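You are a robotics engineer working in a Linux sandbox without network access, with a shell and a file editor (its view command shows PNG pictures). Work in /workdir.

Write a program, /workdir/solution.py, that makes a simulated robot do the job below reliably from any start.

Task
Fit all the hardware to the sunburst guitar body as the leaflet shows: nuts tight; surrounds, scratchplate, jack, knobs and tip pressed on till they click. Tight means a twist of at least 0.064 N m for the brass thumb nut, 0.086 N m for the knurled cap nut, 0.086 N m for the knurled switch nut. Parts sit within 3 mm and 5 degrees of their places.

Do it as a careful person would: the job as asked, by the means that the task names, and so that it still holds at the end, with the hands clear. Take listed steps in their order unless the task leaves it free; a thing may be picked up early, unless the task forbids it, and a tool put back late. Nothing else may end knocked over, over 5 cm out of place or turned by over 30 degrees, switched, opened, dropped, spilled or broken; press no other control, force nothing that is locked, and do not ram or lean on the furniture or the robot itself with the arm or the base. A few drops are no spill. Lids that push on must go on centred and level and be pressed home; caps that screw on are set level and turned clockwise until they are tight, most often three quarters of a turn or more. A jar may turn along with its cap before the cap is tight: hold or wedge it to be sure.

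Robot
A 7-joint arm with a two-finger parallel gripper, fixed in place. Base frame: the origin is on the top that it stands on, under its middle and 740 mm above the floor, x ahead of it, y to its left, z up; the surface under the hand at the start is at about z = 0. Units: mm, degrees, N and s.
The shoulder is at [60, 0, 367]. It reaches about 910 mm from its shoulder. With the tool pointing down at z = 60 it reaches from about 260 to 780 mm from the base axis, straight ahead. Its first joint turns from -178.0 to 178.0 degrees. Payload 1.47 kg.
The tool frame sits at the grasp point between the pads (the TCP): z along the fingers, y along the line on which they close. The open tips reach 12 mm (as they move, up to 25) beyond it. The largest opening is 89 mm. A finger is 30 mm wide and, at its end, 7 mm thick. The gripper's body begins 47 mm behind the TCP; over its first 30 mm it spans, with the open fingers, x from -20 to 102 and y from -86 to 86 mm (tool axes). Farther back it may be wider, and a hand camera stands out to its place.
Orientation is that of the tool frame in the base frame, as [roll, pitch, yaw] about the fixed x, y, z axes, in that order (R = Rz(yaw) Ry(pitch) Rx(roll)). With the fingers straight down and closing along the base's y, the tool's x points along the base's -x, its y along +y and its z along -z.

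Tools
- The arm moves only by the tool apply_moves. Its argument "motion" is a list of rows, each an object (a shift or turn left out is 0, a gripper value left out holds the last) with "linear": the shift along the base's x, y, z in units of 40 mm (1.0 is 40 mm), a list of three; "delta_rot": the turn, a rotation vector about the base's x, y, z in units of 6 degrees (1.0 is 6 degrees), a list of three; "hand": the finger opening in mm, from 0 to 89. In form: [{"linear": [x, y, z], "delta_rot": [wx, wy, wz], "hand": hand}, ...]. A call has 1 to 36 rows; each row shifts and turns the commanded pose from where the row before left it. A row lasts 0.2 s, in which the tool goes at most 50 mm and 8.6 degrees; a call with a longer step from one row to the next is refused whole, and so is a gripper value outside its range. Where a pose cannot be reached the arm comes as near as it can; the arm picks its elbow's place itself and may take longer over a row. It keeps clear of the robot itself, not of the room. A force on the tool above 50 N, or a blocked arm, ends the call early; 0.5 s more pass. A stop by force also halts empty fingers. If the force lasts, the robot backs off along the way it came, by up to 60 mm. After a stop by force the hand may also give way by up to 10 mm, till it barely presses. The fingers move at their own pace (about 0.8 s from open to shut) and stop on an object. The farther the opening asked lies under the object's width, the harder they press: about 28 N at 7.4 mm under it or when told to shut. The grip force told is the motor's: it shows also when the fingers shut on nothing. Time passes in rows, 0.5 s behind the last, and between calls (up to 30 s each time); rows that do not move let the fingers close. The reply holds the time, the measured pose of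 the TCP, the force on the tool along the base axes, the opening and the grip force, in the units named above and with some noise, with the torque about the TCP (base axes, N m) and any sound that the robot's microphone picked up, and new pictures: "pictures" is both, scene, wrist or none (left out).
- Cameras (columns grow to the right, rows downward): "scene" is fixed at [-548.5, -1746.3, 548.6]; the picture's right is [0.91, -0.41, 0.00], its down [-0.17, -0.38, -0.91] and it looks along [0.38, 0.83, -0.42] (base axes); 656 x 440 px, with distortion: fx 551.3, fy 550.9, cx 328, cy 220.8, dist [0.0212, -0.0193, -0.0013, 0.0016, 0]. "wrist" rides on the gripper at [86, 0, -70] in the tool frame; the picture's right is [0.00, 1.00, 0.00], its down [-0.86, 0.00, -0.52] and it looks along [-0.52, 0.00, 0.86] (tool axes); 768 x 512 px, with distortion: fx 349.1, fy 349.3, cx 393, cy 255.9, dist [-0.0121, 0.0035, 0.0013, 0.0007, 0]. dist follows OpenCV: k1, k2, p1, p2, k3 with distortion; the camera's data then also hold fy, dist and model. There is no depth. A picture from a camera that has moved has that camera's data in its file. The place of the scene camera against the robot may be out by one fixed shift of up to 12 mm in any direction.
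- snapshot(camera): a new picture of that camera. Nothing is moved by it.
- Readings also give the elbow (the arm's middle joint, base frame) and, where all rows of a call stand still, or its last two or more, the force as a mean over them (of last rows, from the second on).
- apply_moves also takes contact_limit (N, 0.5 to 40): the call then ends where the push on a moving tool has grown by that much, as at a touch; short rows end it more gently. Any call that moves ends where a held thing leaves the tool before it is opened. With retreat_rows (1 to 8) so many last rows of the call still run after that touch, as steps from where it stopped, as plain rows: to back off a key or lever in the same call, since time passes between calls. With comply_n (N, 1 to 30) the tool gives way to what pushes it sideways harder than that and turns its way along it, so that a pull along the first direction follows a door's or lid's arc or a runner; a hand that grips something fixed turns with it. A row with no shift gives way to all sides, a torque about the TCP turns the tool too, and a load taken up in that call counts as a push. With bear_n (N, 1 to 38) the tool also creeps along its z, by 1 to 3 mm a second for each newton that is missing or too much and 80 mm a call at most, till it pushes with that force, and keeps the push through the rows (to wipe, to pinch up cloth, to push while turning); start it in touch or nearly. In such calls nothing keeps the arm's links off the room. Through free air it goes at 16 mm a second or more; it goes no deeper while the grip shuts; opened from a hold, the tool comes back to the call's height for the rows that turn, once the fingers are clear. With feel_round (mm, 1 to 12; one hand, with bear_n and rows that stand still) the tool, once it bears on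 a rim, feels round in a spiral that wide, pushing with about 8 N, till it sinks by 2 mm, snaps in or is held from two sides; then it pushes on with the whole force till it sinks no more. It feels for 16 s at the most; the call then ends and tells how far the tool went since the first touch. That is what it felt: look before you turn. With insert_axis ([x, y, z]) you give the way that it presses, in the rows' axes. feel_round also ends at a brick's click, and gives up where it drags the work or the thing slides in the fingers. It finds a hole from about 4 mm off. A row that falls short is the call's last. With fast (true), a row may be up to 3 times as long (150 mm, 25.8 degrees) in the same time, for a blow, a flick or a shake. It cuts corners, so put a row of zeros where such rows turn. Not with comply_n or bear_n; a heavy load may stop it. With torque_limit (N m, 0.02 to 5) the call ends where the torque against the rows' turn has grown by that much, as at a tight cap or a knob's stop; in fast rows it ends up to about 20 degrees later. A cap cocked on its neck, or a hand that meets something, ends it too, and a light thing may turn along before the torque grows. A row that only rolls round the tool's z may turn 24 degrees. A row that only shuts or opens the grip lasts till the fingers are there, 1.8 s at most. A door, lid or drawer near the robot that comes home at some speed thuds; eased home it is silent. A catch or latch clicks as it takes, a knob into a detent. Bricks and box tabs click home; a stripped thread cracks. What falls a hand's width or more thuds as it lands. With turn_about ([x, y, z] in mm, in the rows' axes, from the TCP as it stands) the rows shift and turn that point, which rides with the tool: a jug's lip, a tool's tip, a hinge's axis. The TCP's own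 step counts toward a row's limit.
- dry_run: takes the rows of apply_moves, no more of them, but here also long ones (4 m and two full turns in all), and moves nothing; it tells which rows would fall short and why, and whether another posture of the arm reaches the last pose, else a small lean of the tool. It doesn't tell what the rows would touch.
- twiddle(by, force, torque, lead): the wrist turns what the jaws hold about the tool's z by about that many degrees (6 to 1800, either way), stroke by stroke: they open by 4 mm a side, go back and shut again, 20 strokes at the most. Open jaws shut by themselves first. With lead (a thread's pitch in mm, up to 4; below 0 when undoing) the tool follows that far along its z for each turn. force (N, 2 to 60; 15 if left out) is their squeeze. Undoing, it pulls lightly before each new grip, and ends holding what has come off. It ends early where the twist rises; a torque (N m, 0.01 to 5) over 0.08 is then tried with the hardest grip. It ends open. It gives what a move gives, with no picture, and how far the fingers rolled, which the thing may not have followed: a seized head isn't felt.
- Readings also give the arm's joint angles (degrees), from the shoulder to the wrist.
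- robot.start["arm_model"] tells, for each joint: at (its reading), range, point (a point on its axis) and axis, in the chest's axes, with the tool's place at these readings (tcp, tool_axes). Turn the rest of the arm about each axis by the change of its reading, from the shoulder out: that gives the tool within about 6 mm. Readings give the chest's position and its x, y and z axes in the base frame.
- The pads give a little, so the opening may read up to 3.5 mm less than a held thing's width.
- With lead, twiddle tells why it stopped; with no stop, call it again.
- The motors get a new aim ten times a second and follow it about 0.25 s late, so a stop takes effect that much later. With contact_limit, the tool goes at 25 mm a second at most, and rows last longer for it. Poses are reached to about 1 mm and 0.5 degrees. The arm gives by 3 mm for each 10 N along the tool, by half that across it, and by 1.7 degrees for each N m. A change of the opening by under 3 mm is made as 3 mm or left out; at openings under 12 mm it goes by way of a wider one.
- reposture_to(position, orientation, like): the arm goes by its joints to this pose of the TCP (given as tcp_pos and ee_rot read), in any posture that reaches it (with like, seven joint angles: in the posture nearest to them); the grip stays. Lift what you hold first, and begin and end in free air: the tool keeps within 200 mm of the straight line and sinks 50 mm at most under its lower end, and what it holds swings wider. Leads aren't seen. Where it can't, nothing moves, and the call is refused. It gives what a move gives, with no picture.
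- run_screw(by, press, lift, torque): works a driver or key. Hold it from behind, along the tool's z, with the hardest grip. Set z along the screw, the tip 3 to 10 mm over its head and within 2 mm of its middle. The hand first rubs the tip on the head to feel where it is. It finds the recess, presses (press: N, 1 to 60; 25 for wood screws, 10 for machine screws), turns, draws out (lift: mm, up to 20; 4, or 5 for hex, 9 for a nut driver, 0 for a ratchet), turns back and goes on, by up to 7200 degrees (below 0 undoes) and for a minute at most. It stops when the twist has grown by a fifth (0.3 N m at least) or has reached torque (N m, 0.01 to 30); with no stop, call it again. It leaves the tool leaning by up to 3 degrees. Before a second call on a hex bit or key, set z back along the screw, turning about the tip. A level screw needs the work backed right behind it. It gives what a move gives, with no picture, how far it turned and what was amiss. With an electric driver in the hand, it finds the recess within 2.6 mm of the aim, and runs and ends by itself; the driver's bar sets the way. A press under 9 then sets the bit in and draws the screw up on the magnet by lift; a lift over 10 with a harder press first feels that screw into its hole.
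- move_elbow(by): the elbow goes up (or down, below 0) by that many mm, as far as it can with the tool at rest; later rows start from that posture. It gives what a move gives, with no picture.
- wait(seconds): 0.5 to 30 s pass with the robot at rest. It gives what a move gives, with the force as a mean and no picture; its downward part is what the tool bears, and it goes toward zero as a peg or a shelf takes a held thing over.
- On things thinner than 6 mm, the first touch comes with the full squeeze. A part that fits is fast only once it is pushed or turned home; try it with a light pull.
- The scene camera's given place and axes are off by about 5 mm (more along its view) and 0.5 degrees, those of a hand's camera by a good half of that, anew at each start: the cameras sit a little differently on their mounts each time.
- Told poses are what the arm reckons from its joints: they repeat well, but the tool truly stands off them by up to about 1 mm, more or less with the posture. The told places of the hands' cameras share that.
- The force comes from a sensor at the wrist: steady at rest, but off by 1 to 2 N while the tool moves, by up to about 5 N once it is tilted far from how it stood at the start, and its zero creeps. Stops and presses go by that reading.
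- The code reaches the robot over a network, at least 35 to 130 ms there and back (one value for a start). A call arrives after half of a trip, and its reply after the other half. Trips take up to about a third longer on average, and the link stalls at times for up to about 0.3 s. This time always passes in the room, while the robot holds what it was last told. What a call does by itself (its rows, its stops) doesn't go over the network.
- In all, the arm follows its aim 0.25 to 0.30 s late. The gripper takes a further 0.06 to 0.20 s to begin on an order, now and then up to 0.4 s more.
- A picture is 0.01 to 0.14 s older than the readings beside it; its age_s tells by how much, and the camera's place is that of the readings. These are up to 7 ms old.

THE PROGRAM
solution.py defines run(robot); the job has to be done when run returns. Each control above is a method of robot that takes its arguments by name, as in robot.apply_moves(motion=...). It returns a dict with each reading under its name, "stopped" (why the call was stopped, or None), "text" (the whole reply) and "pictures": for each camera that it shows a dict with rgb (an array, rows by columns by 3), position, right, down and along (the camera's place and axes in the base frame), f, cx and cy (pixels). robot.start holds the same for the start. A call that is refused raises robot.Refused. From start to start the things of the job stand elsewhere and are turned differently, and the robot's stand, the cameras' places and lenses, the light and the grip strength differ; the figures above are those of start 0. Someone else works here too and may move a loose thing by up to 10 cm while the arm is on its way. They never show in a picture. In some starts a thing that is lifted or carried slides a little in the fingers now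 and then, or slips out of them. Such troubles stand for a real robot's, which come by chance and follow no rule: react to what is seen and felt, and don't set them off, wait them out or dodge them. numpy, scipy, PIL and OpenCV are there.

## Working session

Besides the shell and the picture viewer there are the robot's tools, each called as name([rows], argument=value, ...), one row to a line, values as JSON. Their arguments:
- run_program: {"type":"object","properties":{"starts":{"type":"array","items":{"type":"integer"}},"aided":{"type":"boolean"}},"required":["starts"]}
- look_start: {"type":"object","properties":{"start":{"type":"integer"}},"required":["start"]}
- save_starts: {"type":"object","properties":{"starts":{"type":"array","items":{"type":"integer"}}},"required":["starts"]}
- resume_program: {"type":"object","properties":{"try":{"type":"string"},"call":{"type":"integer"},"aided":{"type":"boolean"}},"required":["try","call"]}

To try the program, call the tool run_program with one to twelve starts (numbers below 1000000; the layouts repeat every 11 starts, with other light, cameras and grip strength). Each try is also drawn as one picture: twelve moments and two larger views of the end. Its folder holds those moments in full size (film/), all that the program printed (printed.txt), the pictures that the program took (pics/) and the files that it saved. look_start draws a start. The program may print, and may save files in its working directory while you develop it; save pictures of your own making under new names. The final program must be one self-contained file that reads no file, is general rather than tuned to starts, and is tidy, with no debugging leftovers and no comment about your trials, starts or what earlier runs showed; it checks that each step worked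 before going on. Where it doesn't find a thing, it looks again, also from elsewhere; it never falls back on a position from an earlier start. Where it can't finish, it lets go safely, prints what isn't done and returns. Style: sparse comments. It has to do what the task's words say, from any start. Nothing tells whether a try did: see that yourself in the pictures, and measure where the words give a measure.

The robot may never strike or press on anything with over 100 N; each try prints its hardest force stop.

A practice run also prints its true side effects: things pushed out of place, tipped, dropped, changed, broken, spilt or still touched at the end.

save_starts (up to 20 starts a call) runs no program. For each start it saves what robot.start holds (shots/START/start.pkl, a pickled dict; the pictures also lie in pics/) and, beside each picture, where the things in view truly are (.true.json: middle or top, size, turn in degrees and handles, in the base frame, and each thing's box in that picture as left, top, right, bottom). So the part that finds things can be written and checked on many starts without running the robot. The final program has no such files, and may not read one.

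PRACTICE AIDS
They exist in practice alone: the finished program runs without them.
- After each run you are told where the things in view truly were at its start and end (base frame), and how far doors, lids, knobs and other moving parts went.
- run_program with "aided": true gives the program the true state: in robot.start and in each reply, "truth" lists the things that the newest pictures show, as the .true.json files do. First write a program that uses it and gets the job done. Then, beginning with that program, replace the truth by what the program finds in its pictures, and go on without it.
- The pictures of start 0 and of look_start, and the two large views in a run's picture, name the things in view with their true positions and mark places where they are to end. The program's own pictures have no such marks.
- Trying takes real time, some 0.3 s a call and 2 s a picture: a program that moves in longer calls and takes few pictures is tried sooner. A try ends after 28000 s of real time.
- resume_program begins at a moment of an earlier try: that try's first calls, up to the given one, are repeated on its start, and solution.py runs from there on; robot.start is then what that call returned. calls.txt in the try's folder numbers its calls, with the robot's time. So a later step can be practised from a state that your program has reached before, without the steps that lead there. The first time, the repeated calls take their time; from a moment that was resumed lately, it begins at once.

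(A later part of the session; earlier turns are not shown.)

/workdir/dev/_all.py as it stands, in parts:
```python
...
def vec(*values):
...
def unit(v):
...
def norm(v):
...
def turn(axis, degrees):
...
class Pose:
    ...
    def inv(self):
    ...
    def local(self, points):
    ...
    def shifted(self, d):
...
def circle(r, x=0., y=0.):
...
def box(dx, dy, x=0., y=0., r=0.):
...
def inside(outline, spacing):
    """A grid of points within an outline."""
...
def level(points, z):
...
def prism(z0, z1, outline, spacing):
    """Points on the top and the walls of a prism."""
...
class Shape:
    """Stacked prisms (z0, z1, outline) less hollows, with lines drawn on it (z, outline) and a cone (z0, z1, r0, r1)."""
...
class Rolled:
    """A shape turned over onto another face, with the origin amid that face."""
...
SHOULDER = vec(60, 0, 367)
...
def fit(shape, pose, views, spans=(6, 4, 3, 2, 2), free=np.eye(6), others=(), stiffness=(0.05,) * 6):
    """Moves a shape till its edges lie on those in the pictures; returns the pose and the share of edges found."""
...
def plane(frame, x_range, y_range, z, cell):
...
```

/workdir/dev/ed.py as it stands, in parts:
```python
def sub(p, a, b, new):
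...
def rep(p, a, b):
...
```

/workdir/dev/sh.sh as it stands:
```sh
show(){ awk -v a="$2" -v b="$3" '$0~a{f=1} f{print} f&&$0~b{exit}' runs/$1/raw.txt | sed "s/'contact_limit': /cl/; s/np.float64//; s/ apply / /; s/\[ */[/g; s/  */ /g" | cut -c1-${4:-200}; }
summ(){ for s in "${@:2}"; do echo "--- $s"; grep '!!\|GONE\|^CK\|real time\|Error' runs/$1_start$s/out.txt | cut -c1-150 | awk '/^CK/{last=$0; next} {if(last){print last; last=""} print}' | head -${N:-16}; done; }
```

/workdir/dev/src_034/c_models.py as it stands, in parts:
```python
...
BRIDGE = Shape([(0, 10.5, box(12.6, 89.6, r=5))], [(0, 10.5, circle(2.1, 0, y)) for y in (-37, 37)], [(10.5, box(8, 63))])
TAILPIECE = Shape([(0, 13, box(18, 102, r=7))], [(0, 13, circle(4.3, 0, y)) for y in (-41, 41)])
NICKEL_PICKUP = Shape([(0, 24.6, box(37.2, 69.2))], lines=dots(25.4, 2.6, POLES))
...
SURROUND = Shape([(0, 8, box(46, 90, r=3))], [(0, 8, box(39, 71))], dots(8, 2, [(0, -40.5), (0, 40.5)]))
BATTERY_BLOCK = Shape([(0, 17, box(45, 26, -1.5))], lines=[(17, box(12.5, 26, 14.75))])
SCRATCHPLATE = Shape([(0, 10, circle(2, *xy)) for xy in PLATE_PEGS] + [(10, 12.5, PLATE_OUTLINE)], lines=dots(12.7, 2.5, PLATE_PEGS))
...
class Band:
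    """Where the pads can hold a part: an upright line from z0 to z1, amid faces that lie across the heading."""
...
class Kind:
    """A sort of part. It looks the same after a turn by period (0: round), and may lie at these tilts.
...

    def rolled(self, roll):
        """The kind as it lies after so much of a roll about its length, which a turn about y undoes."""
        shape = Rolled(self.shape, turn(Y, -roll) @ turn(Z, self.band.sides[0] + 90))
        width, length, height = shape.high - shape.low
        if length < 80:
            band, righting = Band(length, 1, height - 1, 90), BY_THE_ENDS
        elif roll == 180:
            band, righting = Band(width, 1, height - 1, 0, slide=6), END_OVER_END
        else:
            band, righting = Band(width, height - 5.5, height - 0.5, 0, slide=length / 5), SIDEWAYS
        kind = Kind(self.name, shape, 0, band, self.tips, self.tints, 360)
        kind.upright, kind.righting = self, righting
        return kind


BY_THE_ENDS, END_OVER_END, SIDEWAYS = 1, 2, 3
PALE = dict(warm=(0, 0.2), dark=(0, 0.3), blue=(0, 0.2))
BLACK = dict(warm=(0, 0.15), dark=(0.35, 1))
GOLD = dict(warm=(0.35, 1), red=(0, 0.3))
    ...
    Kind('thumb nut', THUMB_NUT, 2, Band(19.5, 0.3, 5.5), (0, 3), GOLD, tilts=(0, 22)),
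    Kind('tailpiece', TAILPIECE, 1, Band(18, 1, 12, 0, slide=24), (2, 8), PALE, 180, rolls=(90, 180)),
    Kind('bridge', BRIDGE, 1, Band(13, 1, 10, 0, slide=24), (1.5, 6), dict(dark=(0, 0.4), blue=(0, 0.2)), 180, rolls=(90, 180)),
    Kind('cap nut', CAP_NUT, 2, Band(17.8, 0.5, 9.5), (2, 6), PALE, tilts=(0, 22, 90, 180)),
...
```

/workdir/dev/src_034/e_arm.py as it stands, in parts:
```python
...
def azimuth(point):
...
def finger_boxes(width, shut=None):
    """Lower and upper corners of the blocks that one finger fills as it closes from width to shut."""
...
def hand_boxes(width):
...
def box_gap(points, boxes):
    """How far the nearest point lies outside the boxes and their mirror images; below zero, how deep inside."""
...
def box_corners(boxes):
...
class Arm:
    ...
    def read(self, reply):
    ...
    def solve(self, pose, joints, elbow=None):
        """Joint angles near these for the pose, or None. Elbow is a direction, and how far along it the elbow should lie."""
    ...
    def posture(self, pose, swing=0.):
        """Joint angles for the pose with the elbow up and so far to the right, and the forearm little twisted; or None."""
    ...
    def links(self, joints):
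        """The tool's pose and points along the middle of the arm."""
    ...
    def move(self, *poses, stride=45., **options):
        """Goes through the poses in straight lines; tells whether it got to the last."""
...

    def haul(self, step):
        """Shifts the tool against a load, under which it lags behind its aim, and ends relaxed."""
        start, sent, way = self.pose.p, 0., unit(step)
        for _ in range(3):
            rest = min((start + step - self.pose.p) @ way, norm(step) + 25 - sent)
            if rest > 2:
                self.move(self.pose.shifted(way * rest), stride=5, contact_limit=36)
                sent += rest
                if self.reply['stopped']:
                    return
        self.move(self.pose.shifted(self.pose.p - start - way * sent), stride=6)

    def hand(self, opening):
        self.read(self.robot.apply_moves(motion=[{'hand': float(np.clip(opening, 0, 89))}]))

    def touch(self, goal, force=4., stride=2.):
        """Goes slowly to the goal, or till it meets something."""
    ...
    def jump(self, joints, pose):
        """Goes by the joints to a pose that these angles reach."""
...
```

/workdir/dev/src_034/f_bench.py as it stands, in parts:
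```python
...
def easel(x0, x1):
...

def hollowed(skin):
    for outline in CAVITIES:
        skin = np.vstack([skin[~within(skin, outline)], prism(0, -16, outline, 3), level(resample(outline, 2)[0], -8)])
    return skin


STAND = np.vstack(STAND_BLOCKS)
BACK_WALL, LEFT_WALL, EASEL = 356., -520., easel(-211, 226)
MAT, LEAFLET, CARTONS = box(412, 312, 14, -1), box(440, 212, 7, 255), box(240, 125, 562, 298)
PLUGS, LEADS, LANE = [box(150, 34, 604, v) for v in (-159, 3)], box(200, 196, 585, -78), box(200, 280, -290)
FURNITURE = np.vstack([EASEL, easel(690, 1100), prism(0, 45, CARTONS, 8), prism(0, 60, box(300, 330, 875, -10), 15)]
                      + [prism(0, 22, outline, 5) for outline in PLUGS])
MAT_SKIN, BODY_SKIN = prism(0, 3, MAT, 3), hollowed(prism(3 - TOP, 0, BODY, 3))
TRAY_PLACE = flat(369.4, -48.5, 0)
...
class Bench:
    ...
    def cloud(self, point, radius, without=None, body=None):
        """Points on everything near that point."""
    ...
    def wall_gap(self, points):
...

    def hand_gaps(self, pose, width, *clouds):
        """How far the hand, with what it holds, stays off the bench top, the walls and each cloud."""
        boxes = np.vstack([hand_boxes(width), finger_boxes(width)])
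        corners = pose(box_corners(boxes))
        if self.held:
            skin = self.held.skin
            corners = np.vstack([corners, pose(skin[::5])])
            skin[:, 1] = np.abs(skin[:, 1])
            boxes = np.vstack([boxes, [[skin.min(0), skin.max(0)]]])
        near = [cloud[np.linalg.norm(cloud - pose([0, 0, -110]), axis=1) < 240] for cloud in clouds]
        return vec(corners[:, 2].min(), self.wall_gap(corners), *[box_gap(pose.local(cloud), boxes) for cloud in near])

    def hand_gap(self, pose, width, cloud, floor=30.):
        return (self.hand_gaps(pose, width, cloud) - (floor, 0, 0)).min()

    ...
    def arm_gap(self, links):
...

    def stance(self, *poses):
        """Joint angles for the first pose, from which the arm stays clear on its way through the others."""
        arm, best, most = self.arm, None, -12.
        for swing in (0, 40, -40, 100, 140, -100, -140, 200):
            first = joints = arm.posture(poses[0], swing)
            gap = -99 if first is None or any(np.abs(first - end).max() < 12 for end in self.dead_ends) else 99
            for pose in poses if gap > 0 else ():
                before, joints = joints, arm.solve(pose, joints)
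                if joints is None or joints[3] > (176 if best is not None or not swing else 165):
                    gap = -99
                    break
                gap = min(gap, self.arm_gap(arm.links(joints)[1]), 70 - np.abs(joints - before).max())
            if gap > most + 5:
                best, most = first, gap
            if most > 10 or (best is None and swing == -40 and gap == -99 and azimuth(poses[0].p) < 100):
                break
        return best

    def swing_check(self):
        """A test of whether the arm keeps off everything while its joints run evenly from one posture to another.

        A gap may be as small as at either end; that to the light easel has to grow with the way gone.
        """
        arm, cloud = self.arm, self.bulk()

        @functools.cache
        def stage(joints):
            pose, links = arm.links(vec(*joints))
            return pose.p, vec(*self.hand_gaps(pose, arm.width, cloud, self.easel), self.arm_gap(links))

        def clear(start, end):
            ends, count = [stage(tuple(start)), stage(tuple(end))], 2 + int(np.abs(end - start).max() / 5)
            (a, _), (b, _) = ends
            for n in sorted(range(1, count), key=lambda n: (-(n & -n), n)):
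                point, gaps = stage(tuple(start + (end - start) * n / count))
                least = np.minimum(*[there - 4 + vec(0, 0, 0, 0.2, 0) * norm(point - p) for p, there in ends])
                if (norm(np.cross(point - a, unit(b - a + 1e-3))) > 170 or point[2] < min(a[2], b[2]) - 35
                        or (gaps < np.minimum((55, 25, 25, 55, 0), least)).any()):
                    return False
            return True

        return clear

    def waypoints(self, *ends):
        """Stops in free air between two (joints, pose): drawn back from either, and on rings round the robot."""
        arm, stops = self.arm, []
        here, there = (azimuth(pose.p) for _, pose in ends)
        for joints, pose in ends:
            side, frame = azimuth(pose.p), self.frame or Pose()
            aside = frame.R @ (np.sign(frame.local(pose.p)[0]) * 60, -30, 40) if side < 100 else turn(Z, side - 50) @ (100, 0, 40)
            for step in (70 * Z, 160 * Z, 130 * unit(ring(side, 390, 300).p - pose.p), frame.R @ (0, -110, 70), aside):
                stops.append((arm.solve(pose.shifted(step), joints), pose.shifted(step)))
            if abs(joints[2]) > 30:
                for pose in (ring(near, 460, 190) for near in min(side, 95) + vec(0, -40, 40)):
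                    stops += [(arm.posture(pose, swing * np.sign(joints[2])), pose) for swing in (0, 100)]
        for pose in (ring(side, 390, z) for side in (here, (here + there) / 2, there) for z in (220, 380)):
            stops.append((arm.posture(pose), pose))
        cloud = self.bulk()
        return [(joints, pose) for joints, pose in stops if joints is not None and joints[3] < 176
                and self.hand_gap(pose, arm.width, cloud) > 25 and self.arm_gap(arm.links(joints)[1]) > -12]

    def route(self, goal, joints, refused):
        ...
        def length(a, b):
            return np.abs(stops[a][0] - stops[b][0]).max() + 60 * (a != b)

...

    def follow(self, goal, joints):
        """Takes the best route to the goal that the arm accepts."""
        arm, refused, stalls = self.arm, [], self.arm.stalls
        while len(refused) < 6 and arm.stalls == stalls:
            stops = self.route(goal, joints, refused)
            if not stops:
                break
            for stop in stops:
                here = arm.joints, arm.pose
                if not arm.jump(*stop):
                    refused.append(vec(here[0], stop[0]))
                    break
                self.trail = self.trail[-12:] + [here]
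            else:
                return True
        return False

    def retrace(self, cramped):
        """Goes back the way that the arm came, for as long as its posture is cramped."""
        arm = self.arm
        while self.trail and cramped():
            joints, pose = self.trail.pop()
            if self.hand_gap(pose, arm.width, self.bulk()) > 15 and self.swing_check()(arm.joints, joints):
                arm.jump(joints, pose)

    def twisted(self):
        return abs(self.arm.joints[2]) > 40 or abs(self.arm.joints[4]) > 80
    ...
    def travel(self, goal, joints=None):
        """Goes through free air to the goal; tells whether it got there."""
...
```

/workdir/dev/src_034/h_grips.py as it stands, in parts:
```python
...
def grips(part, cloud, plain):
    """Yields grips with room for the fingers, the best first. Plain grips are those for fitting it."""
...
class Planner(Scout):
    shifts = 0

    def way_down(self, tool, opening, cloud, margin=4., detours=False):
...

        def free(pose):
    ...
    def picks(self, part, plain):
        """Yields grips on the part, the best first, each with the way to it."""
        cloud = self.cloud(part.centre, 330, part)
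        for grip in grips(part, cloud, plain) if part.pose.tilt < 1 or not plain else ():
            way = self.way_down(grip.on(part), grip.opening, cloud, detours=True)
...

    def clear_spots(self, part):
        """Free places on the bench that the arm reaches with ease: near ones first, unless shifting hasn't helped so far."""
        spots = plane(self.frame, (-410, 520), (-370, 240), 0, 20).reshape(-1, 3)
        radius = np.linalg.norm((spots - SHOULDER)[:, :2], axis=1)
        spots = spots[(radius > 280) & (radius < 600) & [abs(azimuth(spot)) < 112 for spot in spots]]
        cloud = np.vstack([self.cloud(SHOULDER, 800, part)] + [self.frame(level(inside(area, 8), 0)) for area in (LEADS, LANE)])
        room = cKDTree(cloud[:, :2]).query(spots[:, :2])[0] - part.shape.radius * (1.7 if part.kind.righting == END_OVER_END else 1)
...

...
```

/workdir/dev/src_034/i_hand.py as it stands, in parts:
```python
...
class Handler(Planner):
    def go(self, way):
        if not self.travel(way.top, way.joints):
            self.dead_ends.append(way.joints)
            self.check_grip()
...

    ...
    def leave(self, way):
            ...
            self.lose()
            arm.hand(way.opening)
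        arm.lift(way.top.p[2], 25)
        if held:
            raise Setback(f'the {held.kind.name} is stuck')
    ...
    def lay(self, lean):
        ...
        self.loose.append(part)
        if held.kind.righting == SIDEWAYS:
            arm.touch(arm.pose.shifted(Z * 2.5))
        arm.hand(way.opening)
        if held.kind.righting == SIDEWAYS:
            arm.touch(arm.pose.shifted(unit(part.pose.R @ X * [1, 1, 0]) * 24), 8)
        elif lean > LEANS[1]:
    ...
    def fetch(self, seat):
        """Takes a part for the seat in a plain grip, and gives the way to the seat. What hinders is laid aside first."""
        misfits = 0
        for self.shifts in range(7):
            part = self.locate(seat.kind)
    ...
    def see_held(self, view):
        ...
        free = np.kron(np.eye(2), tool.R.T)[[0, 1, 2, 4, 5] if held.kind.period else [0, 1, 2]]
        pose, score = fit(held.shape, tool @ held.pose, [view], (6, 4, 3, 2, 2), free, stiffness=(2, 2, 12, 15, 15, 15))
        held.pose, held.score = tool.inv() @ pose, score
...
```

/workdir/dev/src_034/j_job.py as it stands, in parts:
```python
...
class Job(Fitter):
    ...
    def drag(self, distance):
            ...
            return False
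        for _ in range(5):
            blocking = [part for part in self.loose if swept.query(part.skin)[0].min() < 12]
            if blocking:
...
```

```bash
cd /workdir; grep -h -A2 "contact_limit': 36" runs/034_start{35,37,38,41,43}/raw.txt | grep -v "^##" | sed "s/'contact_limit': /cl/; s/np.float64//; s/ apply / /; s/\[ */[/g; s/  */ /g" | cut -c1-210 | head -60; cat /tmp/h1.py | head -40; cat /tmp/t5.py
```

```text
436 t1377 18 [-63.7 63.5 0. ] {cl36} -> [-97.1 -1.4 29.3] [-180. -0.1 45.2] F [-6.3 7. -0.4] Mz -0.08 w 18.0 stopped in row 5: CONTACT [82 15 8 152 -10 13 54]
437 t1379 1 30.0 -> [-97.2 -1.5 29.2] [-180. -0.1 45.1] F [1.4 0.7 0.2] Mz -0.01 w 30.4 [82 15 8 152 -10 13 54]
438 t1382 12 [0. 0. 56.3] {cl15.0} -> [-85.2 -0.4 87. ] [-180. -0.1 45.1] F [1.3 0.7 0.3] Mz -0.01 w 30.4 [78 2 13 154 -1 24 47]
--
455 t1422 19 [-65.9 65.6 0. ] {cl36} -> [-175.5 -1. 27.5] [179.2 0.5 44.9] F [11. -9.2 0.6] Mz 0.15 w 18.0 [99 22 1 138 -2 20 57]
456 t1422 2 [-5.4 5.4 0. ] {cl36} -> [-185.3 -1.2 27.2] [179.3 0.4 45. ] F [9.4 -7.7 0.8] Mz 0.1 w 18.0 [99 23 2 137 -2 21 57]
457 t1423 2 [3.3 -4.4 -2.9] -> [-185.2 -1.2 27.2] [179.5 0.3 45.1] F [3.2 -2. 0.1] Mz -0.01 w 18.0 [99 23 2 137 -2 20 57]
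458 t1424 1 30.0 -> [-186.7 -0.9 27.4] [-180. 0. 45.1] F [1.4 0.4 0.2] Mz -0.01 w 30.4 [99 23 2 137 -2 20 57]
--
561 t1621 21 [71.9 -71.7 0. ] {cl36} -> [0.9 0.4 32.2] [-178.8 -0.6 45.6] F [-11.2 10.9 -0.2] Mz 0.1 w 18.0 [91 14 2 153 0 12 46]
562 t1622 3 [7.5 -7.5 0. ] {cl36} -> [11.5 0.3 32.4] [-178.8 -0.5 45.5] F [-10.7 11.1 -0.6] Mz 0.06 w 18.0 [90 13 2 155 0 11 45]
563 t1623 2 [-7.2 7.6 2. ] -> [11.2 0.3 32.5] [-179.6 -0.4 45.3] F [3.7 0.9 -0.4] Mz 0.28 w 18.0 [91 13 1 154 -1 12 47]
564 t1625 1 30.0 -> [10.7 -0.7 32.2] [179.9 -0.1 44.8] F [1.2 0.4 -0.3] Mz -0.01 w 30.4 [91 13 0 154 -1 13 48]
--
610 t1738 34 [-121.3 118.3 0. ] {cl36} -> [-253.1 -1.7 26.6] [179.3 0.4 46. ] F [7.8 -6.8 -0.6] Mz 0.2 w 18.0 [104 29 2 125 -2 26 61]
611 t1739 2 [-4.3 4.2 0. ] {cl36} -> [-255.7 -1. 26. ] [178.6 0.5 45.4] F [11.4 -11.2 -0.3] Mz 0.03 w 18.0 [104 30 1 124 -2 27 62]
612 t1740 1 [-2.4 2.4 0. ] {cl36} -> [-264.4 -1.3 26.6] [179.4 0.4 45.6] F [6.9 -5.8 -0.6] Mz -0.05 w 18.0 [104 31 2 123 -2 27 62]
613 t1741 1 [2.4 -3.5 -4. ] -> [-264.1 -1.3 26.8] [179.7 0.3 45.6] F [3.8 -3.1 2.3] Mz -0.17 w 18.0 [104 30 2 124 -2 26 62]
614 t1743 1 30.0 -> [-264.1 -1.4 26.8] [179.8 0.3 45.6] F [1.2 0.4 -0.5] Mz -0.01 w 30.4 [104 30 2 124 -2 26 62]
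--
946 t2513 27 [96. -93.9 0. ] {cl36} -> [36. 1.4 32.3] [-178.7 -0.6 46.1] F [-9.9 8.5 -3.7] Mz 0.05 w 18.0 [94 17 2 148 -2 14 51]
947 t2514 2 [6. -5.8 0. ] {cl36} -> [44.3 1.2 32.6] [-178.8 -0.5 46.1] F [-10.4 10.2 -3.2] Mz 0.07 w 18.0 [93 16 2 149 -1 14 50]
948 t2515 2 [-5.5 6.4 2.2] -> [44. 1.2 32.6] [-179.4 -0.4 46. ] F [-2.2 0.9 -0.9] Mz 0.17 w 18.0 [94 16 2 148 -2 15 51]
949 t2516 1 30.0 -> [45.2 1.7 32.7] [-179.9 -0.1 45.5] F [0.3 -0.1 -0.1] Mz -0.02 w 30.4 [94 16 2 148 -2 15 52]
--
1162 t2975 9 [29.7 -28.1 0. ] {cl36} -> [-56.9 0.1 30.6] [-179.2 -0.4 47. ] F [-11.1 8.2 0.2] Mz -0.15 w 18.0 [88 14 4 153 -3 12 48]
1163 t2976 2 [5.9 -5.6 0. ] {cl36} -> [-48.8 0.9 30.7] [-179.2 -0.5 47. ] F [-11.1 8.3 0.4] Mz -0.11 w 18.0 [87 14 4 154 -3 11 46]
1164 t2977 2 [-5.6 6. 0.9] -> [-49. 1. 30.7] [-179.7 -0.3 46.8] F [0.8 -0.7 0.4] Mz 0.11 w 18.0 [87 14 3 154 -4 12 47]
1165 t2978 1 30.0 -> [-48.8 1.2 30.6] [-180. -0.2 46.5] F [1.1 -0.5 0.5] Mz -0.03 w 30.4 [88 14 3 154 -4 13 48]
--
627 t1793 24 [-85.9 83.8 0. ] {cl36} -> [-98.2 -0.9 29.6] [179.2 0.6 44.9] F [-9.1 9.3 -0.5] Mz 0.0 w 18.1 stopped in row 5: CONTACT [84 18 2 145 -3 18 44]
628 t1795 1 30.0 -> [-98.3 -0.9 29.5] [179.3 0.6 44.8] F [-0.3 0.6 0.1] Mz 0.0 w 30.4 [84 18 2 145 -3 18 44]
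629 t1798 12 [0. 0. 56.] {cl15.0} -> [-83. -0.3 86.9] [178.7 0.6 44.5] F [-0.3 0.5 0.1] Mz -0.01 w 30.4 [84 7 2 146 -2 28 43]
--
646 t1843 23 [-80. 77. 0.] {cl36} -> [-168.9 -1.6 26.9] [179.1 0.3 45.7] F [-8.9 10.1 -0.2] Mz 0.02 w 18.1 stopped in row 20: CONTACT [93 25 2 134 -3 22 51]
647 t1844 1 30.0 -> [-168.9 -1.6 26.8] [179.1 0.3 45.7] F [-0.4 0.5 0.1] Mz 0.0 w 30.4 [93 25 2 134 -3 22 51]
648 t1848 12 [0. 0. 58.7] {cl15.0} -> [-81.8 -1. 85.4] [178.5 0.4 45.3] F [-0.3 0.4 0.1] Mz -0.01 w 30.4 [92 15 2 135 -2 32 51]
--
699 t1960 7 [-23.7 22.1 0. ] {cl36} -> [-114.2 1. 29.9] [179. 0.4 46.3] F [10.7 -10.9 6.1] Mz 0.06 w 18.1 [94 27 2 129 -3 25 53]
700 t1961 2 [-5.8 5.4 0. ] {cl36} -> [-124.7 0.5 29.9] [179.3 0.4 46.5] F [7. -6.9 3.4] Mz -0.05 w 18.1 [95 28 2 128 -3 25 53]
701 t1962 1 [4.2 -3.3 -0.2] -> [-124.5 0.4 29.9] [179.7 0.2 46.6] F [2. -2.3 2.2] Mz -0.13 w 18.1 [95 27 3 128 -3 24 53]
702 t1963 1 30.0 -> [-126.1 0.4 30.5] [-179.5 0.1 47.1] F [-0.2 0.6 0.4] Mz 0.0 w 30.4 [94 27 3 129 -3 24 52]
--
889 t2475 25 [90.3 -82.3 0. ] {cl36} -> [22. 0.2 32.7] [-178.9 -0.2 48.4] F [-10.8 8.6 -0.7] Mz 0.2 w 18.1 [84 17 3 147 -1 15 39]
890 t2476 2 [7.3 -6.7 0. ] {cl36} -> [31.6 0.5 33.2] [-179. -0.1 48.4] F [-12.9 9.8 -0.9] Mz 0.19 w 18.1 [82 16 3 148 0 15 37]
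891 t2478 2 [-7.4 6.9 2.7] -> [31.4 0.4 33.3] [-179.7 -0.1 48.2] F [0.2 2.1 -0.6] Mz 0.48 w 18.1 [84 17 2 148 -1 16 39]
892 t2479 1 30.0 -> [31.7 -0.4 33.3] [180. 0.3 47.7] F [-0.1 0.4 0.1] Mz 0.01 w 30.4 [84 16 2 147 -1 16 39]
--
491 t1540 15 [49.3 -49.7 0. ] {cl36} -> [-26. 0.9 31.4] [-179.5 -0.5 45.3] F [-8.5 8.5 0.4] Mz 0.1 w 18.0 [76 13 2 155 -1 12 33]
492 t1541 2 [3.6 -3.6 0. ] {cl36} -> [-21.7 0.6 31.5] [-179.6 -0.4 45.4] F [-10.8 9.1 0. ] Mz 0.12 w 18.0 [75 13 2 155 -1 12 32]
493 t1542 2 [-4. 4.4 0.9] -> [-21.9 0.6 31.6] [-179.8 -0.4 45.3] F [-1.2 2.8 -0.1] Mz 0.31 w 18.0 [76 13 1 155 -2 12 33]
494 t1544 1 30.0 -> [-20.6 -0.1 31.6] [-180. 0.1 44.7] F [-0.3 -0.1 0.2] Mz 0.02 w 30.4 [75 13 1 155 -1 13 33]
--
698 t1945 36 [-127.4 125.8 0. ] {cl36} -> [-259.7 0.3 26.7] [179.2 0.3 44.8] F [7.9 -7.2 0.1] Mz -0.03 w 18.0 [74 28 19 130 -22 26 67]
699 t1947 3 [-7.3 7.2 0. ] {cl36} -> [-268.8 0.8 26.6] [178.8 0.4 44.8] F [9.4 -10.5 0.5] Mz -0.02 w 18.0 [75 30 19 128 -22 27 68]
700 t1948 2 [8.7 -7.3 -3.8] -> [-268.4 0.7 26.6] [179.7 0. 45. ] F [-2.8 -0.8 0.5] Mz -0.26 w 18.0 [75 29 19 129 -23 25 67]
701 t1949 1 30.0 -> [-267.7 2. 26.8] [179.8 0. 45.5] F [0. 0. 0.4] Mz 0.03 w 30.4 [74 29 19 129 -23 25 67]
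--
882 t2502 22 [75.7 -77.2 0. ] {cl36} -> [7.2 0.8 32.3] [-178.9 -0.5 45.1] F [-11.8 9.4 2.2] Mz 0.08 w 18.0 [84 18 2 146 0 15 42]
883 t2503 2 [6.7 -6.8 0. ] {cl36} -> [17.6 0.9 32.6] [-179. -0.4 45.2] F [-12. 11.6 0.4] Mz 0.1 w 18.0 [83 17 2 148 0 15 40]
exec(open('/workdir/dev/lib.py').read())
for s,i,l,t in pickle.load(open('/tmp/held.pkl','rb')):
    v=vw(l); n,p,R=l['held']; K=KINDS[n]; tool=v.arm; P=tool@Pose(p,R)
    free = np.kron(np.eye(2), tool.R.T)[[0, 1, 2, 4, 5] if K.period else [0, 1, 2]]
    def f(dx,dz,a):
        S=tool@Pose((dx,0,dz+reach(K.band.width)),turn(Y,a))@Pose((0,0,-reach(K.band.width)))@Pose(p,R)
        q,sc=fit(K.shape,S,[v],(6,4,3,2,2),free,stiffness=(2,2,12,15,15,15)); return sc,(q(K.shape.centre)-P(K.shape.centre))@tool.R,q.tilt,(dx,dz,a)
    b=f(0,0,0); alt=max([f(0,3,0),f(0,6,0),f(0,9,0),f(6,0,0),f(-6,0,0)]+[f(0,0,a) for a in (-12,12) if K.period],key=lambda r:r[0])
    tr=(vec(*t['centre'])-P(K.shape.centre))@tool.R if t else np.zeros(3)*np.nan
    if alt[0]>b[0]*1.04 or abs(tr[2])>2.5 or b[0]<0.3: print(s,i,n,f'{b[0]:.2f}',b[1].round(1),f'| {alt[0]:.2f}',alt[1].round(1),f't{alt[2]:.0f}',alt[3],'| true',tr.round(1),t and t['tilt'])
exec(open('/workdir/dev/lib.py').read())
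b=fake_bench(0,Job); base=list(b.loose)
for K in KINDS.values():
  for k in K.toppled:
    for yaw in (20,):
      b.loose=list(base); p=Part(k,Pose(b.frame([330,-260,0]),turn(Z,yaw))); 
      p.pose.p[:]=b.clear_spots(p)[0]; b.loose.append(p); t=time.time()
      n=0
      for g,w in itertools.islice(b.picks(p,False),2):
          t1=time.time(); w2=b.way_to_spot(p,g.tool.inv(),g.lean)
          print(K.name,k.righting,f'lean {facing(w.goal.R)[1]:.0f}>{g.lean:.0f} bite {g.bite:.1f} pick {t1-t:.1f}s spot {time.time()-t1:.1f}s', bool(w2),flush=True); n+=1
          if w2:
              laid=w2.goal@g.tool.inv()
              print(f'    up {laid.R@k.shape.pose.R@Z} foot {Part(k,laid).foot:.1f} tcp {w2.goal.p[2]:.0f} q {w2.joints.round()}',flush=True)
              break
          t=time.time()
      if not n: print(K.name,k.righting,'no picks',time.time()-t,flush=True)
```

```bash
cd /workdir; cat > /tmp/e1.py <<'EOF'
exec(open('/workdir/dev/ed.py').read())
# --- carry
rep('f_bench.py', "BACK_WALL, LEFT_WALL, EASEL = 356., -520., easel(-211, 226)", "BACK_WALL, LEFT_WALL, FRONT_EDGE, EASEL = 356., -520., -430., easel(-211, 226)")
rep('f_bench.py', "def hollowed(skin):", '''def lead(u, bulge):
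    """Points on a cable that lies in an arc between two plugs."""
    a = np.linspace(-1, 1, 70) * 2 * math.atan(bulge / 80)
    radius = 80 / math.sin(a[-1])
    line = np.c_[u - radius * (np.cos(a) - math.cos(a[-1])), radius * np.sin(a) - 78, 4 + 7 * (a / a[-1]) ** 4]
    return np.vstack([line + step for step in (-3 * X, 3 * X, 2 * Z)])


def hollowed(skin):''')
rep('f_bench.py', "+ [prism(0, 22, outline, 5) for outline in PLUGS])", "+ [prism(0, 22, outline, 5) for outline in PLUGS]\n                      + [lead(545.5 + 47 * n, bulge) for n, bulge in enumerate((56, 51, 45, 46))])")
sub('f_bench.py', "    def hand_gaps(", "    def hand_gap(", '''    def hand_gaps(self, pose, width, *clouds):
        """How far the hand, with what it holds, stays off the bench top, its bounds and each cloud."""
        boxes = np.vstack([hand_boxes(width), finger_boxes(width)])
        corners, brink = pose(box_corners(boxes)), 99.
        if self.held:
            skin = self.held.skin
            corners, brink = np.vstack([corners, pose(skin[::5])]), self.frame.local(pose.p)[1] - FRONT_EDGE - 45
            skin[:, 1] = np.abs(skin[:, 1])
            boxes = np.vstack([boxes, [[skin.min(0), skin.max(0)]]])
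        near = [cloud[np.linalg.norm(cloud - pose([0, 0, -110]), axis=1) < 240] for cloud in clouds]
        return vec(corners[:, 2].min(), min(self.wall_gap(corners), brink), *[box_gap(pose.local(cloud), boxes) for cloud in near])

''')
sub('f_bench.py', "    def stance(", "    def swing_check(", '''    def leeway(self, joints, poses, most_bend=176):
        """The arm's least gap as it goes from these joint angles through the poses."""
        arm, gap = self.arm, 99
        for pose in poses:
            before, joints = joints, arm.solve(pose, joints)
            if joints is None or joints[3] > most_bend:
                return -99
            gap = min(gap, self.arm_gap(arm.links(joints)[1]), 70 - np.abs(joints - before).max())
        return gap

    def stance(self, *poses):
        """Joint angles for the first pose, from which the arm stays clear on its way through the others."""
        best, most = None, -12.
        for swing in (0, 40, -40, 100, 140, -100, -140, 200):
            first, gap = self.arm.posture(poses[0], swing), -99
            if first is not None and all(np.abs(first - end).max() >= 12 for end in self.dead_ends):
                gap = self.leeway(first, poses, 176 if best is not None or not swing else 165)
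            if gap > most + 5:
                best, most = first, gap
            if most > 10 or (best is None and swing == -40 and gap == -99 and azimuth(poses[0].p) < 100):
                break
        return best

''')
rep('f_bench.py', "for side in (here, (here + there) / 2, there) for z in (220, 380)):", "for side in (here, (here + there) / 2, there) for z in (220, 380) + (140,) * bool(self.held)):")
rep('f_bench.py', "            return np.abs(stops[a][0] - stops[b][0]).max() + 60 * (a != b)", "            return np.abs(stops[a][0] - stops[b][0]).max() + (60 + 0.3 * stops[a][1].p[2] * bool(self.held)) * (a != b)")
rep('f_bench.py', "    def follow(self, goal, joints):", '''    def cross(self, joints, pose):
        """Runs the joints evenly to a stop. With a part in the fingers it goes in short steps, which keep it slow."""
        arm, start, stalls = self.arm, self.arm.joints, self.arm.stalls
        if not self.held:
            return arm.jump(joints, pose)
        count = 1 + int(max(norm(pose.p - arm.pose.p) / 70, np.abs(joints - start).max() / 22))
        steps = [(step, arm.links(step)[0]) for step in np.linspace(start, joints, count + 1)[1:-1]] + [(joints, pose)]
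        return all(arm.jump(*step) or (arm.stalls == stalls and self.leeway(arm.joints, step[1:]) > -12
                                       and arm.move(step[1], stride=5, contact_limit=15)) for step in steps)

    def follow(self, goal, joints):''')
rep('f_bench.py', '''                if not arm.jump(*stop):
                    refused''', '''                if not self.cross(*stop):
                    refused''')
rep('f_bench.py', '''                arm.jump(joints, pose)

    def twisted''', '''                self.cross(joints, pose)

    def twisted''')
rep('i_hand.py', "        if not self.travel(way.top, way.joints):\n", "        arm = self.arm\n        if not self.travel(way.top, way.joints) or (np.abs(arm.joints - way.joints).max() > 15 and self.leeway(arm.joints, way.poses) < -12):\n")
rep('h_grips.py', "    shifts = 0\n", "    shifts, sought = 0, None\n")
rep('h_grips.py', "plane(self.frame, (-410, 520), (-370, 240), 0, 20)", "plane(self.frame, (-410, 520), (-330, 240), 0, 20)")
rep('h_grips.py', "        cloud = np.vstack([self.cloud(SHOULDER, 800, part)] + [self.frame(level(inside(area, 8), 0)) for area in (LEADS, LANE)])",
 "        areas = [LEADS] + [LANE] * (part.kind.upright is not self.sought)\n        cloud = np.vstack([self.cloud(SHOULDER, 800, part)] + [self.frame(level(inside(area, 8), 0)) for area in areas])")
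rep('i_hand.py', "        misfits = 0\n", "        misfits, self.sought = 0, seat.kind\n")
rep('j_job.py', "        for _ in range(5):\n            blocking", "        self.sought = None\n        for _ in range(5):\n            blocking")
# --- haul
sub('e_arm.py', "    def haul(", "    def hand(", '''    def haul(self, step):
        """Shifts the tool against a load, under which it lags behind its aim, and ends relaxed."""
        start, sent, way = self.pose.p, 0., unit(step)
        for _ in range(6):
            rest = min((start + step - self.pose.p) @ way, norm(step) + 25 - sent)
            if rest > 2:
                self.move(self.pose.shifted(way * rest), stride=5, contact_limit=36)
                sent = (self.pose.p - start) @ way if self.reply['stopped'] else sent + rest
                if norm(self.force) > 26:
                    return
        self.move(self.pose.shifted(self.pose.p - start - way * sent), stride=6)

''')
# --- toppled forms
rep('c_models.py', "TAILPIECE = ", """LYING_BRIDGE = Shape([(0, 10, box(12.8, 89.6, r=6)), (10, 13.2, box(3, 61))], [(0, 10, circle(2.1, 0, y)) for y in (-37, 37)],
                     [(10, box(8, 63))])
TAILPIECE = """)
rep('c_models.py', "BATTERY_BLOCK = Shape([(0, 17, box(45, 26, -1.5))], lines=[(17, box(12.5, 26, 14.75))])", "BATTERY_BLOCK = Shape([(0, 16.5, box(44.4, 25, -1.5))], lines=[(16.5, box(12.2, 25, 14.6))])")
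sub('c_models.py', "    def rolled(", "BY_THE_ENDS, END", '''    def rolled(self, roll):
        """The kind as it lies after so much of a roll about its length, which a turn about y undoes."""
        shape = Rolled(LYING_BRIDGE if self.shape is BRIDGE else self.shape, turn(Y, -roll) @ turn(Z, self.band.sides[0] + 90))
        (_, length, height), tips = shape.high - shape.low, self.tips
        if length < 80:
            band, righting = Band(length, 1, height - 1, 90), BY_THE_ENDS
        elif roll > 120:
            band, righting = Band(self.band.width, 1, height - 1, 0, slide=6), END_OVER_END
        else:
            tips = max(9.4, height - 6) + vec(0, 0.8)
            top = shape.points[shape.points[:, 2] > tips[0], 0]
            band, righting = Band(np.ptp(top), tips[0], height, 0, (top.max() - np.ptp(top) / 2, 0), length / 5), SIDEWAYS
        kind = Kind(self.name, shape, 0, band, tips, self.tints, 360)
        kind.upright, kind.righting = self, righting
        return kind


''')
rep('c_models.py', "(2, 8), PALE, 180, rolls=(90, 180)),", "(2, 8), PALE, 180, rolls=(90,)),")
rep('c_models.py', "blue=(0, 0.2)), 180, rolls=(90, 180)),", "blue=(0, 0.2)), 180, rolls=(90, 139)),")
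rep('h_grips.py', "        cloud = self.cloud(part.centre, 330, part)\n        for grip in grips(part, cloud, plain) if part.pose.tilt < 1 or not plain else ():",
  "        cloud = self.cloud(part.centre, 330, part)\n        for grip in grips(part, cloud, plain or part.kind.righting == SIDEWAYS) if part.pose.tilt < 1 or not plain else ():")
rep('i_hand.py', '''        if held.kind.righting == SIDEWAYS:
            arm.touch(arm.pose.shifted(Z * 2.5))
        arm.hand(way.opening)
        if held.kind.righting == SIDEWAYS:
            arm.touch(arm.pose.shifted(unit(part.pose.R @ X * [1, 1, 0]) * 24), 8)''', '''        arm.hand(way.opening)
        if held.kind.righting == SIDEWAYS:
            arm.touch(arm.pose.shifted(unit(part.pose.R @ X * [1, 1, 0]) * 24 + Z * 3), 8)''')
# --- held
sub('i_hand.py', "        pose, score = fit(held.shape, tool @ held.pose, [view], (6", None, '''        slides = [(0 * Z, 1)] + [(Z * z, 1.3) for z in (3, 6, 9)] + [(X * x, 1.1) for x in (-6, 6) if held.kind.period]
        found = [(*fit(held.shape, tool @ held.pose.shifted(slide), [view], (6, 4, 3, 2, 2), free, stiffness=(2, 2, 12, 15, 15, 15)), doubt)
                 for slide, doubt in slides]
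        pose, score, _ = max(found, key=lambda fitted: fitted[1] / fitted[2])
        held.pose, held.score = tool.inv() @ pose, score
        return score > 0.15
''')
EOF
python3 /tmp/e1.py; OMP_NUM_THREADS=1 timeout 300 python3 /tmp/t5.py; grep -n "ROLL\|INJECT\|nickel" runs/033_start0/out.txt runs/034_start36/out.txt | cut -c1-170 | head -40; grep -n "bridge" runs/034_start42/out.txt runs/033_start11/out.txt | grep inspect | cut -c1-170
```

```text
tailpiece 3 lean 0>0 bite 6.0 pick 0.0s spot 0.1s True
    up [0.03 0.6  0.8 ] foot 0.0 tcp 27 q [-92.  53.   0.  87.  -0.  93.  90.]
bridge 3 lean 0>0 bite 3.4 pick 0.0s spot 0.1s True
    up [-0.01  0.6   0.8 ] foot -0.0 tcp 25 q [-89.  48.   0.  94.  -0.  91.  90.]
bridge 2 lean -30>75 bite 5.8 pick 0.1s spot 0.1s True
    up [ 0.67 -0.72  0.2 ] foot 0.0 tcp 51 q [-123.   47.   -6.  112.   57.   90. -164.]
black pickup 1 lean -30>60 bite 10.3 pick 0.1s spot 0.1s True
    up [0. 0. 1.] foot 0.0 tcp 25 q [-118.   36.   -3.  128.   54.   70. -166.]
black pickup 1 lean -30>60 bite 6.3 pick 0.1s spot 0.1s True
    up [ 1.    0.01 -0.  ] foot 0.0 tcp 30 q [-117.   35.   -3.  128.   54.   71. -165.]
nickel pickup 1 lean -30>60 bite 10.0 pick 0.1s spot 0.1s True
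    up [0. 0. 1.] foot 0.0 tcp 25 q [-118.   36.   -3.  127.   54.   70. -166.]
nickel pickup 1 lean -30>60 bite 6.1 pick 0.1s spot 0.1s True
    up [ 1.    0.01 -0.  ] foot 0.0 tcp 30 q [-118.   35.   -3.  128.   54.   71. -165.]
surround 2 lean -30>75 bite 4.8 pick 0.2s spot 0.2s True
    up [ 0.96 -0.09  0.26] foot 0.0 tcp 38 q [-123.   49.   -6.  111.   57.   90. -165.]
battery 1 lean -30>60 bite 6.0 pick 0.1s spot 0.1s True
    up [0. 0. 1.] foot 0.0 tcp 25 q [-130.   35.   12.  131.   46.   64. -163.]
runs/033_start0/out.txt:6:  !! mount t194 v38: INJECTED drop
runs/033_start0/out.txt:17:== nickel pickup
runs/033_start0/out.txt:18:  inspect v54 nickel pickup  [-314.4  -44.    12.7] t0 s0.46 [true-est [ 0.7 -1.3  0.3] t0]
runs/033_start0/out.txt:19:  take nickel pickup lean 0>0 roll -72 bite 6.5 w38.0 miss [0.  0.  0.1]
runs/033_start0/out.txt:20:  !! mount t313 v55: INJECTED drop
runs/033_start0/out.txt:23:== nickel pickup
runs/033_start0/out.txt:24:  inspect v64 nickel pickup ROLL1 [-271.2 -255.8   12.7] t0 s0.39 
runs/033_start0/out.txt:25:  tip_over nickel pickup [18.6 34.6 25.4]
runs/033_start0/out.txt:26:  inspect v67 nickel pickup ROLL1 [-271.1 -256.9   12.7] t0 s0.42 [true-est [-1.3 -0.3  0.3] t180]
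runs/033_start0/out.txt:27:  tip_over nickel pickup [18.6 34.6 25.4]
runs/033_start0/out.txt:28:  inspect v70 nickel pickup ROLL1 [-272.6 -257.2   12.7] t0 s0.41 [true-est [-0.7 -1.   0.3] t180]
runs/033_start0/out.txt:29:  tip_over nickel pickup [18.6 34.6 25.4]
runs/033_start0/out.txt:30:  inspect v73 nickel pickup ROLL1 [-273.6 -258.4   12.7] t0 s0.43 
runs/033_start0/out.txt:31:  tip_over nickel pickup [18.6 34.6 25.4]
runs/033_start0/out.txt:32:  inspect v76 nickel pickup ROLL1 [-274.7 -259.3   12.7] t0 s0.41 
runs/033_start0/out.txt:33:  tip_over nickel pickup [18.6 34.6 25.4]
runs/033_start0/out.txt:34:  inspect v79 nickel pickup ROLL1 [-275.6 -259.7   12.7] t0 s0.41 [true-est [-0.8 -0.5  0.3] t180]
runs/033_start0/out.txt:35:  tip_over nickel pickup [18.6 34.6 25.4]
runs/033_start0/out.txt:36:  inspect v82 nickel pickup ROLL1 [-276.6 -260.7   12.7] t0 s0.44 
runs/033_start0/out.txt:37:  tip_over nickel pickup [18.6 34.6 25.4]
runs/033_start0/out.txt:38:  !! mount t571 v82: the nickel pickup does not lie right
runs/033_start0/out.txt:40:== nickel pickup
runs/033_start0/out.txt:41:  inspect v87 nickel pickup ROLL0 [-267.  -268.5    8.8] t8 s0.30 [true-est [-8.4  9.3  4.2] t180]
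runs/033_start0/out.txt:42:  !! take t615 v88: the fingers missed the nickel pickup
runs/033_start0/out.txt:44:== nickel pickup
runs/033_start0/out.txt:45:  inspect v93 nickel pickup ROLL1 [-288.4 -264.1   12.7] t0 s0.40 [true-est [ 0.  -1.2  0.3] t180]
runs/033_start0/out.txt:46:  tip_over nickel pickup [18.6 34.6 25.4]
runs/033_start0/out.txt:47:  inspect v96 nickel pickup ROLL1 [-288.7 -265.7   12.7] t0 s0.43 [true-est [-0.7 -0.5  0.3] t180]
runs/033_start0/out.txt:48:  tip_over nickel pickup [18.6 34.6 25.4]
runs/033_start0/out.txt:49:  inspect v99 nickel pickup ROLL1 [-290.2 -266.2   12.7] t0 s0.44 [true-est [-1.1 -1.   0.3] t180]
runs/033_start0/out.txt:50:  tip_over nickel pickup [18.6 34.6 25.4]
runs/033_start0/out.txt:51:  inspect v102 nickel pickup ROLL1 [-291.4 -266.6   12.7] t0 s0.42 [true-est [-1.  -0.7  0.3] t180]
runs/033_start0/out.txt:52:  tip_over nickel pickup [18.6 34.6 25.4]
runs/033_start0/out.txt:53:  inspect v105 nickel pickup ROLL1 [-291.7 -267.    12.7] t0 s0.43 [true-est [-0.6 -1.2  0.3] t180]
runs/033_start0/out.txt:54:  tip_over nickel pickup [18.6 34.6 25.4]
runs/033_start0/out.txt:55:  inspect v108 nickel pickup ROLL1 [-284.6 -276.8   10. ] t7 s0.33 
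runs/033_start0/out.txt:56:  take nickel pickup lean 0>0 roll -63 bite 6.5 w38.8 miss [-0.2  0.  -0.2]
runs/033_start0/out.txt:58:  tip_over nickel pickup [18.6 34.6 25.4]
runs/033_start0/out.txt:59:  inspect v112 nickel pickup ROLL1 [-409.5 -379.4   12.7] t0 s0.40 [true-est [ 1.3 -1.   0.3] t180]
runs/033_start0/out.txt:60:  take nickel pickup lean 0>0 roll 89 bite 6.5 w38.0 miss [-0.1  0.  -0.2]
runs/034_start42/out.txt:39:  inspect v69 bridge  [315.1 286.1   5.2] t0 s0.56 [true-est [ 0.5 -0.4  1.8] t0]
runs/034_start42/out.txt:45:  inspect v79 bridge ROLL0 [325.3 281.9   6.3] t0 s0.56 [true-est [-0.5  1.7  0.7] t90]
runs/034_start42/out.txt:48:  inspect v83 bridge ROLL0 [ 467.6 -266.9    6.3] t0 s0.49 [true-est [-0.9  0.7  0.7] t90]
runs/034_start42/out.txt:53:  inspect v93 bridge ROLL0 [ 468.9 -268.     7.3] t8 s0.52 [true-est [-1.4  1.1 -0.3] t90]
runs/034_start42/out.txt:56:  inspect v97 bridge ROLL0 [ 463.  -268.2    6.3] t0 s0.51 [true-est [ 2.4 -0.8  0.7] t90]
runs/034_start42/out.txt:61:  inspect v107 bridge ROLL0 [ 409.6 -260.4    6.3] t0 s0.45 [true-est [2.  0.  0.7] t90]
runs/034_start42/out.txt:64:  inspect v111 bridge ROLL0 [ 447.1 -290.2    6.3] t0 s0.43 [true-est [-0.9 -0.7  0.7] t90]
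runs/034_start42/out.txt:67:  inspect v115 bridge ROLL0 [ 436.8 -288.2    5.1] t21 s0.52 [true-est [ 4.5 -0.6  1.9] t90]
runs/034_start42/out.txt:71:  inspect v120 bridge ROLL0 [ 435.9 -292.2    2.8] t15 s0.52 [true-est [5.4 3.5 4.2] t90]
runs/034_start42/out.txt:74:  inspect v124 bridge ROLL0 [ 446.  -295.8    7.8] t15 s0.59 [true-est [ 0.2  0.7 -0.8] t90]
runs/034_start42/out.txt:77:  inspect v128 bridge ROLL0 [ 436.6 -288.3    6.3] t0 s0.44 [true-est [ 1.8 -0.5  0.7] t90]
runs/034_start42/out.txt:80:  inspect v132 bridge ROLL1 [ 504.1 -306.3    7. ] t15 s0.54 [true-est [-2.1 -1.   0. ] t139]
runs/034_start42/out.txt:84:  inspect v137 bridge ROLL1 [ 504.1 -306.5    7.1] t14 s0.56 [true-est [-2.1 -0.8 -0.1] t139]
runs/034_start42/out.txt:87:  inspect v141 bridge  [ 505.6 -339.1    5.2] t0 s0.55 [true-est [-1.6 -8.6  1.8] t0]
runs/034_start42/out.txt:99:  inspect v153 bridge  [ 451.3 -282.7    5.2] t0 s0.76 [true-est [-0.1 -0.4  1.8] t0]
runs/033_start11/out.txt:4:  inspect v37 bridge  [ 367.6 -297.9    5.2] t0 s0.57 [true-est [-3.4 -1.6  1.8] t0]
runs/033_start11/out.txt:10:  inspect v47 bridge ROLL0 [ 431.6 -289.4    6.3] t0 s0.41 [true-est [-2.4  0.1  0.7] t90]
runs/033_start11/out.txt:12:  inspect v50 bridge ROLL0 [ 427.1 -288.1    6.3] t0 s0.42 [true-est [-2.  -0.2  0.7] t90]
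runs/033_start11/out.txt:14:  inspect v53 bridge ROLL0 [ 421.  -287.4    6.3] t0 s0.47 [true-est [-1.9  0.1  0.7] t90]
runs/033_start11/out.txt:16:  inspect v56 bridge ROLL0 [ 427.  -288.5    6.3] t0 s0.45 [true-est [-2.8 -0.8  0.7] t90]
runs/033_start11/out.txt:18:  inspect v59 bridge ROLL0 [ 421.7 -287.6    6.3] t0 s0.49 [true-est [-2.5  0.2  0.7] t90]
runs/033_start11/out.txt:20:  inspect v62 bridge ROLL1 [ 431.2 -286.4    6.9] t16 s0.48 [true-est [-4.  -1.9  0.1] t90]
runs/033_start11/out.txt:24:  inspect v67 bridge ROLL0 [ 428.9 -289.6    7.3] t9 s0.48 [true-est [-1.7  1.3 -0.3] t90]
runs/033_start11/out.txt:28:  inspect v73 bridge ROLL0 [ 430.7 -288.4    6.3] t0 s0.52 [true-est [-2.5 -0.9  0.7] t90]
runs/033_start11/out.txt:30:  inspect v76 bridge ROLL0 [ 439.1 -290.     6.3] t0 s0.46 [true-est [-2.9 -0.2  0.7] t90]
runs/033_start11/out.txt:32:  inspect v79 bridge ROLL0 [ 435.8 -289.9    6.3] t0 s0.49 [true-est [-2.6  0.6  0.7] t90]
runs/033_start11/out.txt:34:  inspect v82 bridge ROLL0 [ 442.7 -291.5    6.3] t0 s0.44 [true-est [-2.6  0.3  0.7] t90]
runs/033_start11/out.txt:36:  inspect v85 bridge ROLL0 [ 435.3 -289.6    6.3] t0 s0.49 [true-est [-2.2  0.3  0.7] t90]
runs/033_start11/out.txt:38:  inspect v88 bridge ROLL0 [ 443.6 -291.4    6.3] t0 s0.44 [true-est [-2.4 -0.8  0.7] t90]
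runs/033_start11/out.txt:40:  inspect v91 bridge ROLL0 [ 438.7 -290.5    6.3] t0 s0.52 [true-est [-2.5  0.2  0.7] t90]
runs/033_start11/out.txt:45:  inspect v96 bridge ROLL0 [ 447.8 -292.6    6.3] t0 s0.53 [true-est [-2.6  0.4  0.7] t90]
runs/033_start11/out.txt:47:  inspect v99 bridge ROLL0 [ 458.1 -294.2    6.3] t0 s0.45 [true-est [-1.8  0.   0.7] t90]
runs/033_start11/out.txt:49:  inspect v102 bridge ROLL0 [ 446.1 -291.3    6.3] t0 s0.51 [true-est [-2.9  0.1  0.7] t90]
runs/033_start11/out.txt:51:  inspect v105 bridge ROLL0 [ 453.5 -293.3    6.3] t0 s0.43 [true-est [-2.3  0.1  0.7] t90]
runs/033_start11/out.txt:53:  inspect v108 bridge ROLL0 [ 447.5 -292.8    6.3] t0 s0.45 [true-est [-2.3 -0.4  0.7] t90]
runs/033_start11/out.txt:55:  inspect v111 bridge ROLL0 [ 440.5 -291.1    6.3] t0 s0.53 [true-est [-2.3 -0.1  0.7] t90]
runs/033_start11/out.txt:57:  inspect v114 bridge ROLL0 [ 456.1 -293.9    6.3] t0 s0.50 [true-est [-2.9 -0.3  0.7] t90]
runs/033_start11/out.txt:62:  inspect v119 bridge ROLL0 [ 464.7 -296.1    6.3] t0 s0.42 [true-est [-2.5 -0.   0.7] t90]
runs/033_start11/out.txt:64:  inspect v122 bridge ROLL0 [ 460.2 -295.2    6.3] t0 s0.49 [true-est [-2.   0.1  0.7] t90]
runs/033_start11/out.txt:66:  inspect v125 bridge ROLL0 [ 475.6 -298.9    6.3] t0 s0.40 [true-est [-2.4 -0.2  0.7] t90]
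runs/033_start11/out.txt:68:  inspect v128 bridge ROLL0 [ 469.3 -297.1    6.3] t0 s0.48 [true-est [-2.1  0.   0.7] t90]
runs/033_start11/out.txt:70:  inspect v131 bridge ROLL0 [ 477.1 -299.5    6.3] t0 s0.44 [true-est [-2.8 -0.6 -0.3] t90]
runs/033_start11/out.txt:72:  inspect v134 bridge ROLL0 [ 472.1 -298.6    6.3] t0 s0.50 [true-est [-1.9 -0.5  0.7] t90]
runs/033_start11/out.txt:74:  inspect v137 bridge ROLL0 [ 487.2 -302.6    7.2] t8 s0.46 [true-est [-1.9  0.6 -0.2] t90]
runs/033_start11/out.txt:78:  inspect v143 bridge ROLL0 [ 489.2 -302.9    6.3] t0 s0.50 [true-est [-3.  -0.1  0.7] t90]
runs/033_start11/out.txt:80:  inspect v146 bridge ROLL1 [ 507.8 -301.1    7.8] t19 s0.41 [true-est [-5.5 -4.9 -0.8] t90]
```

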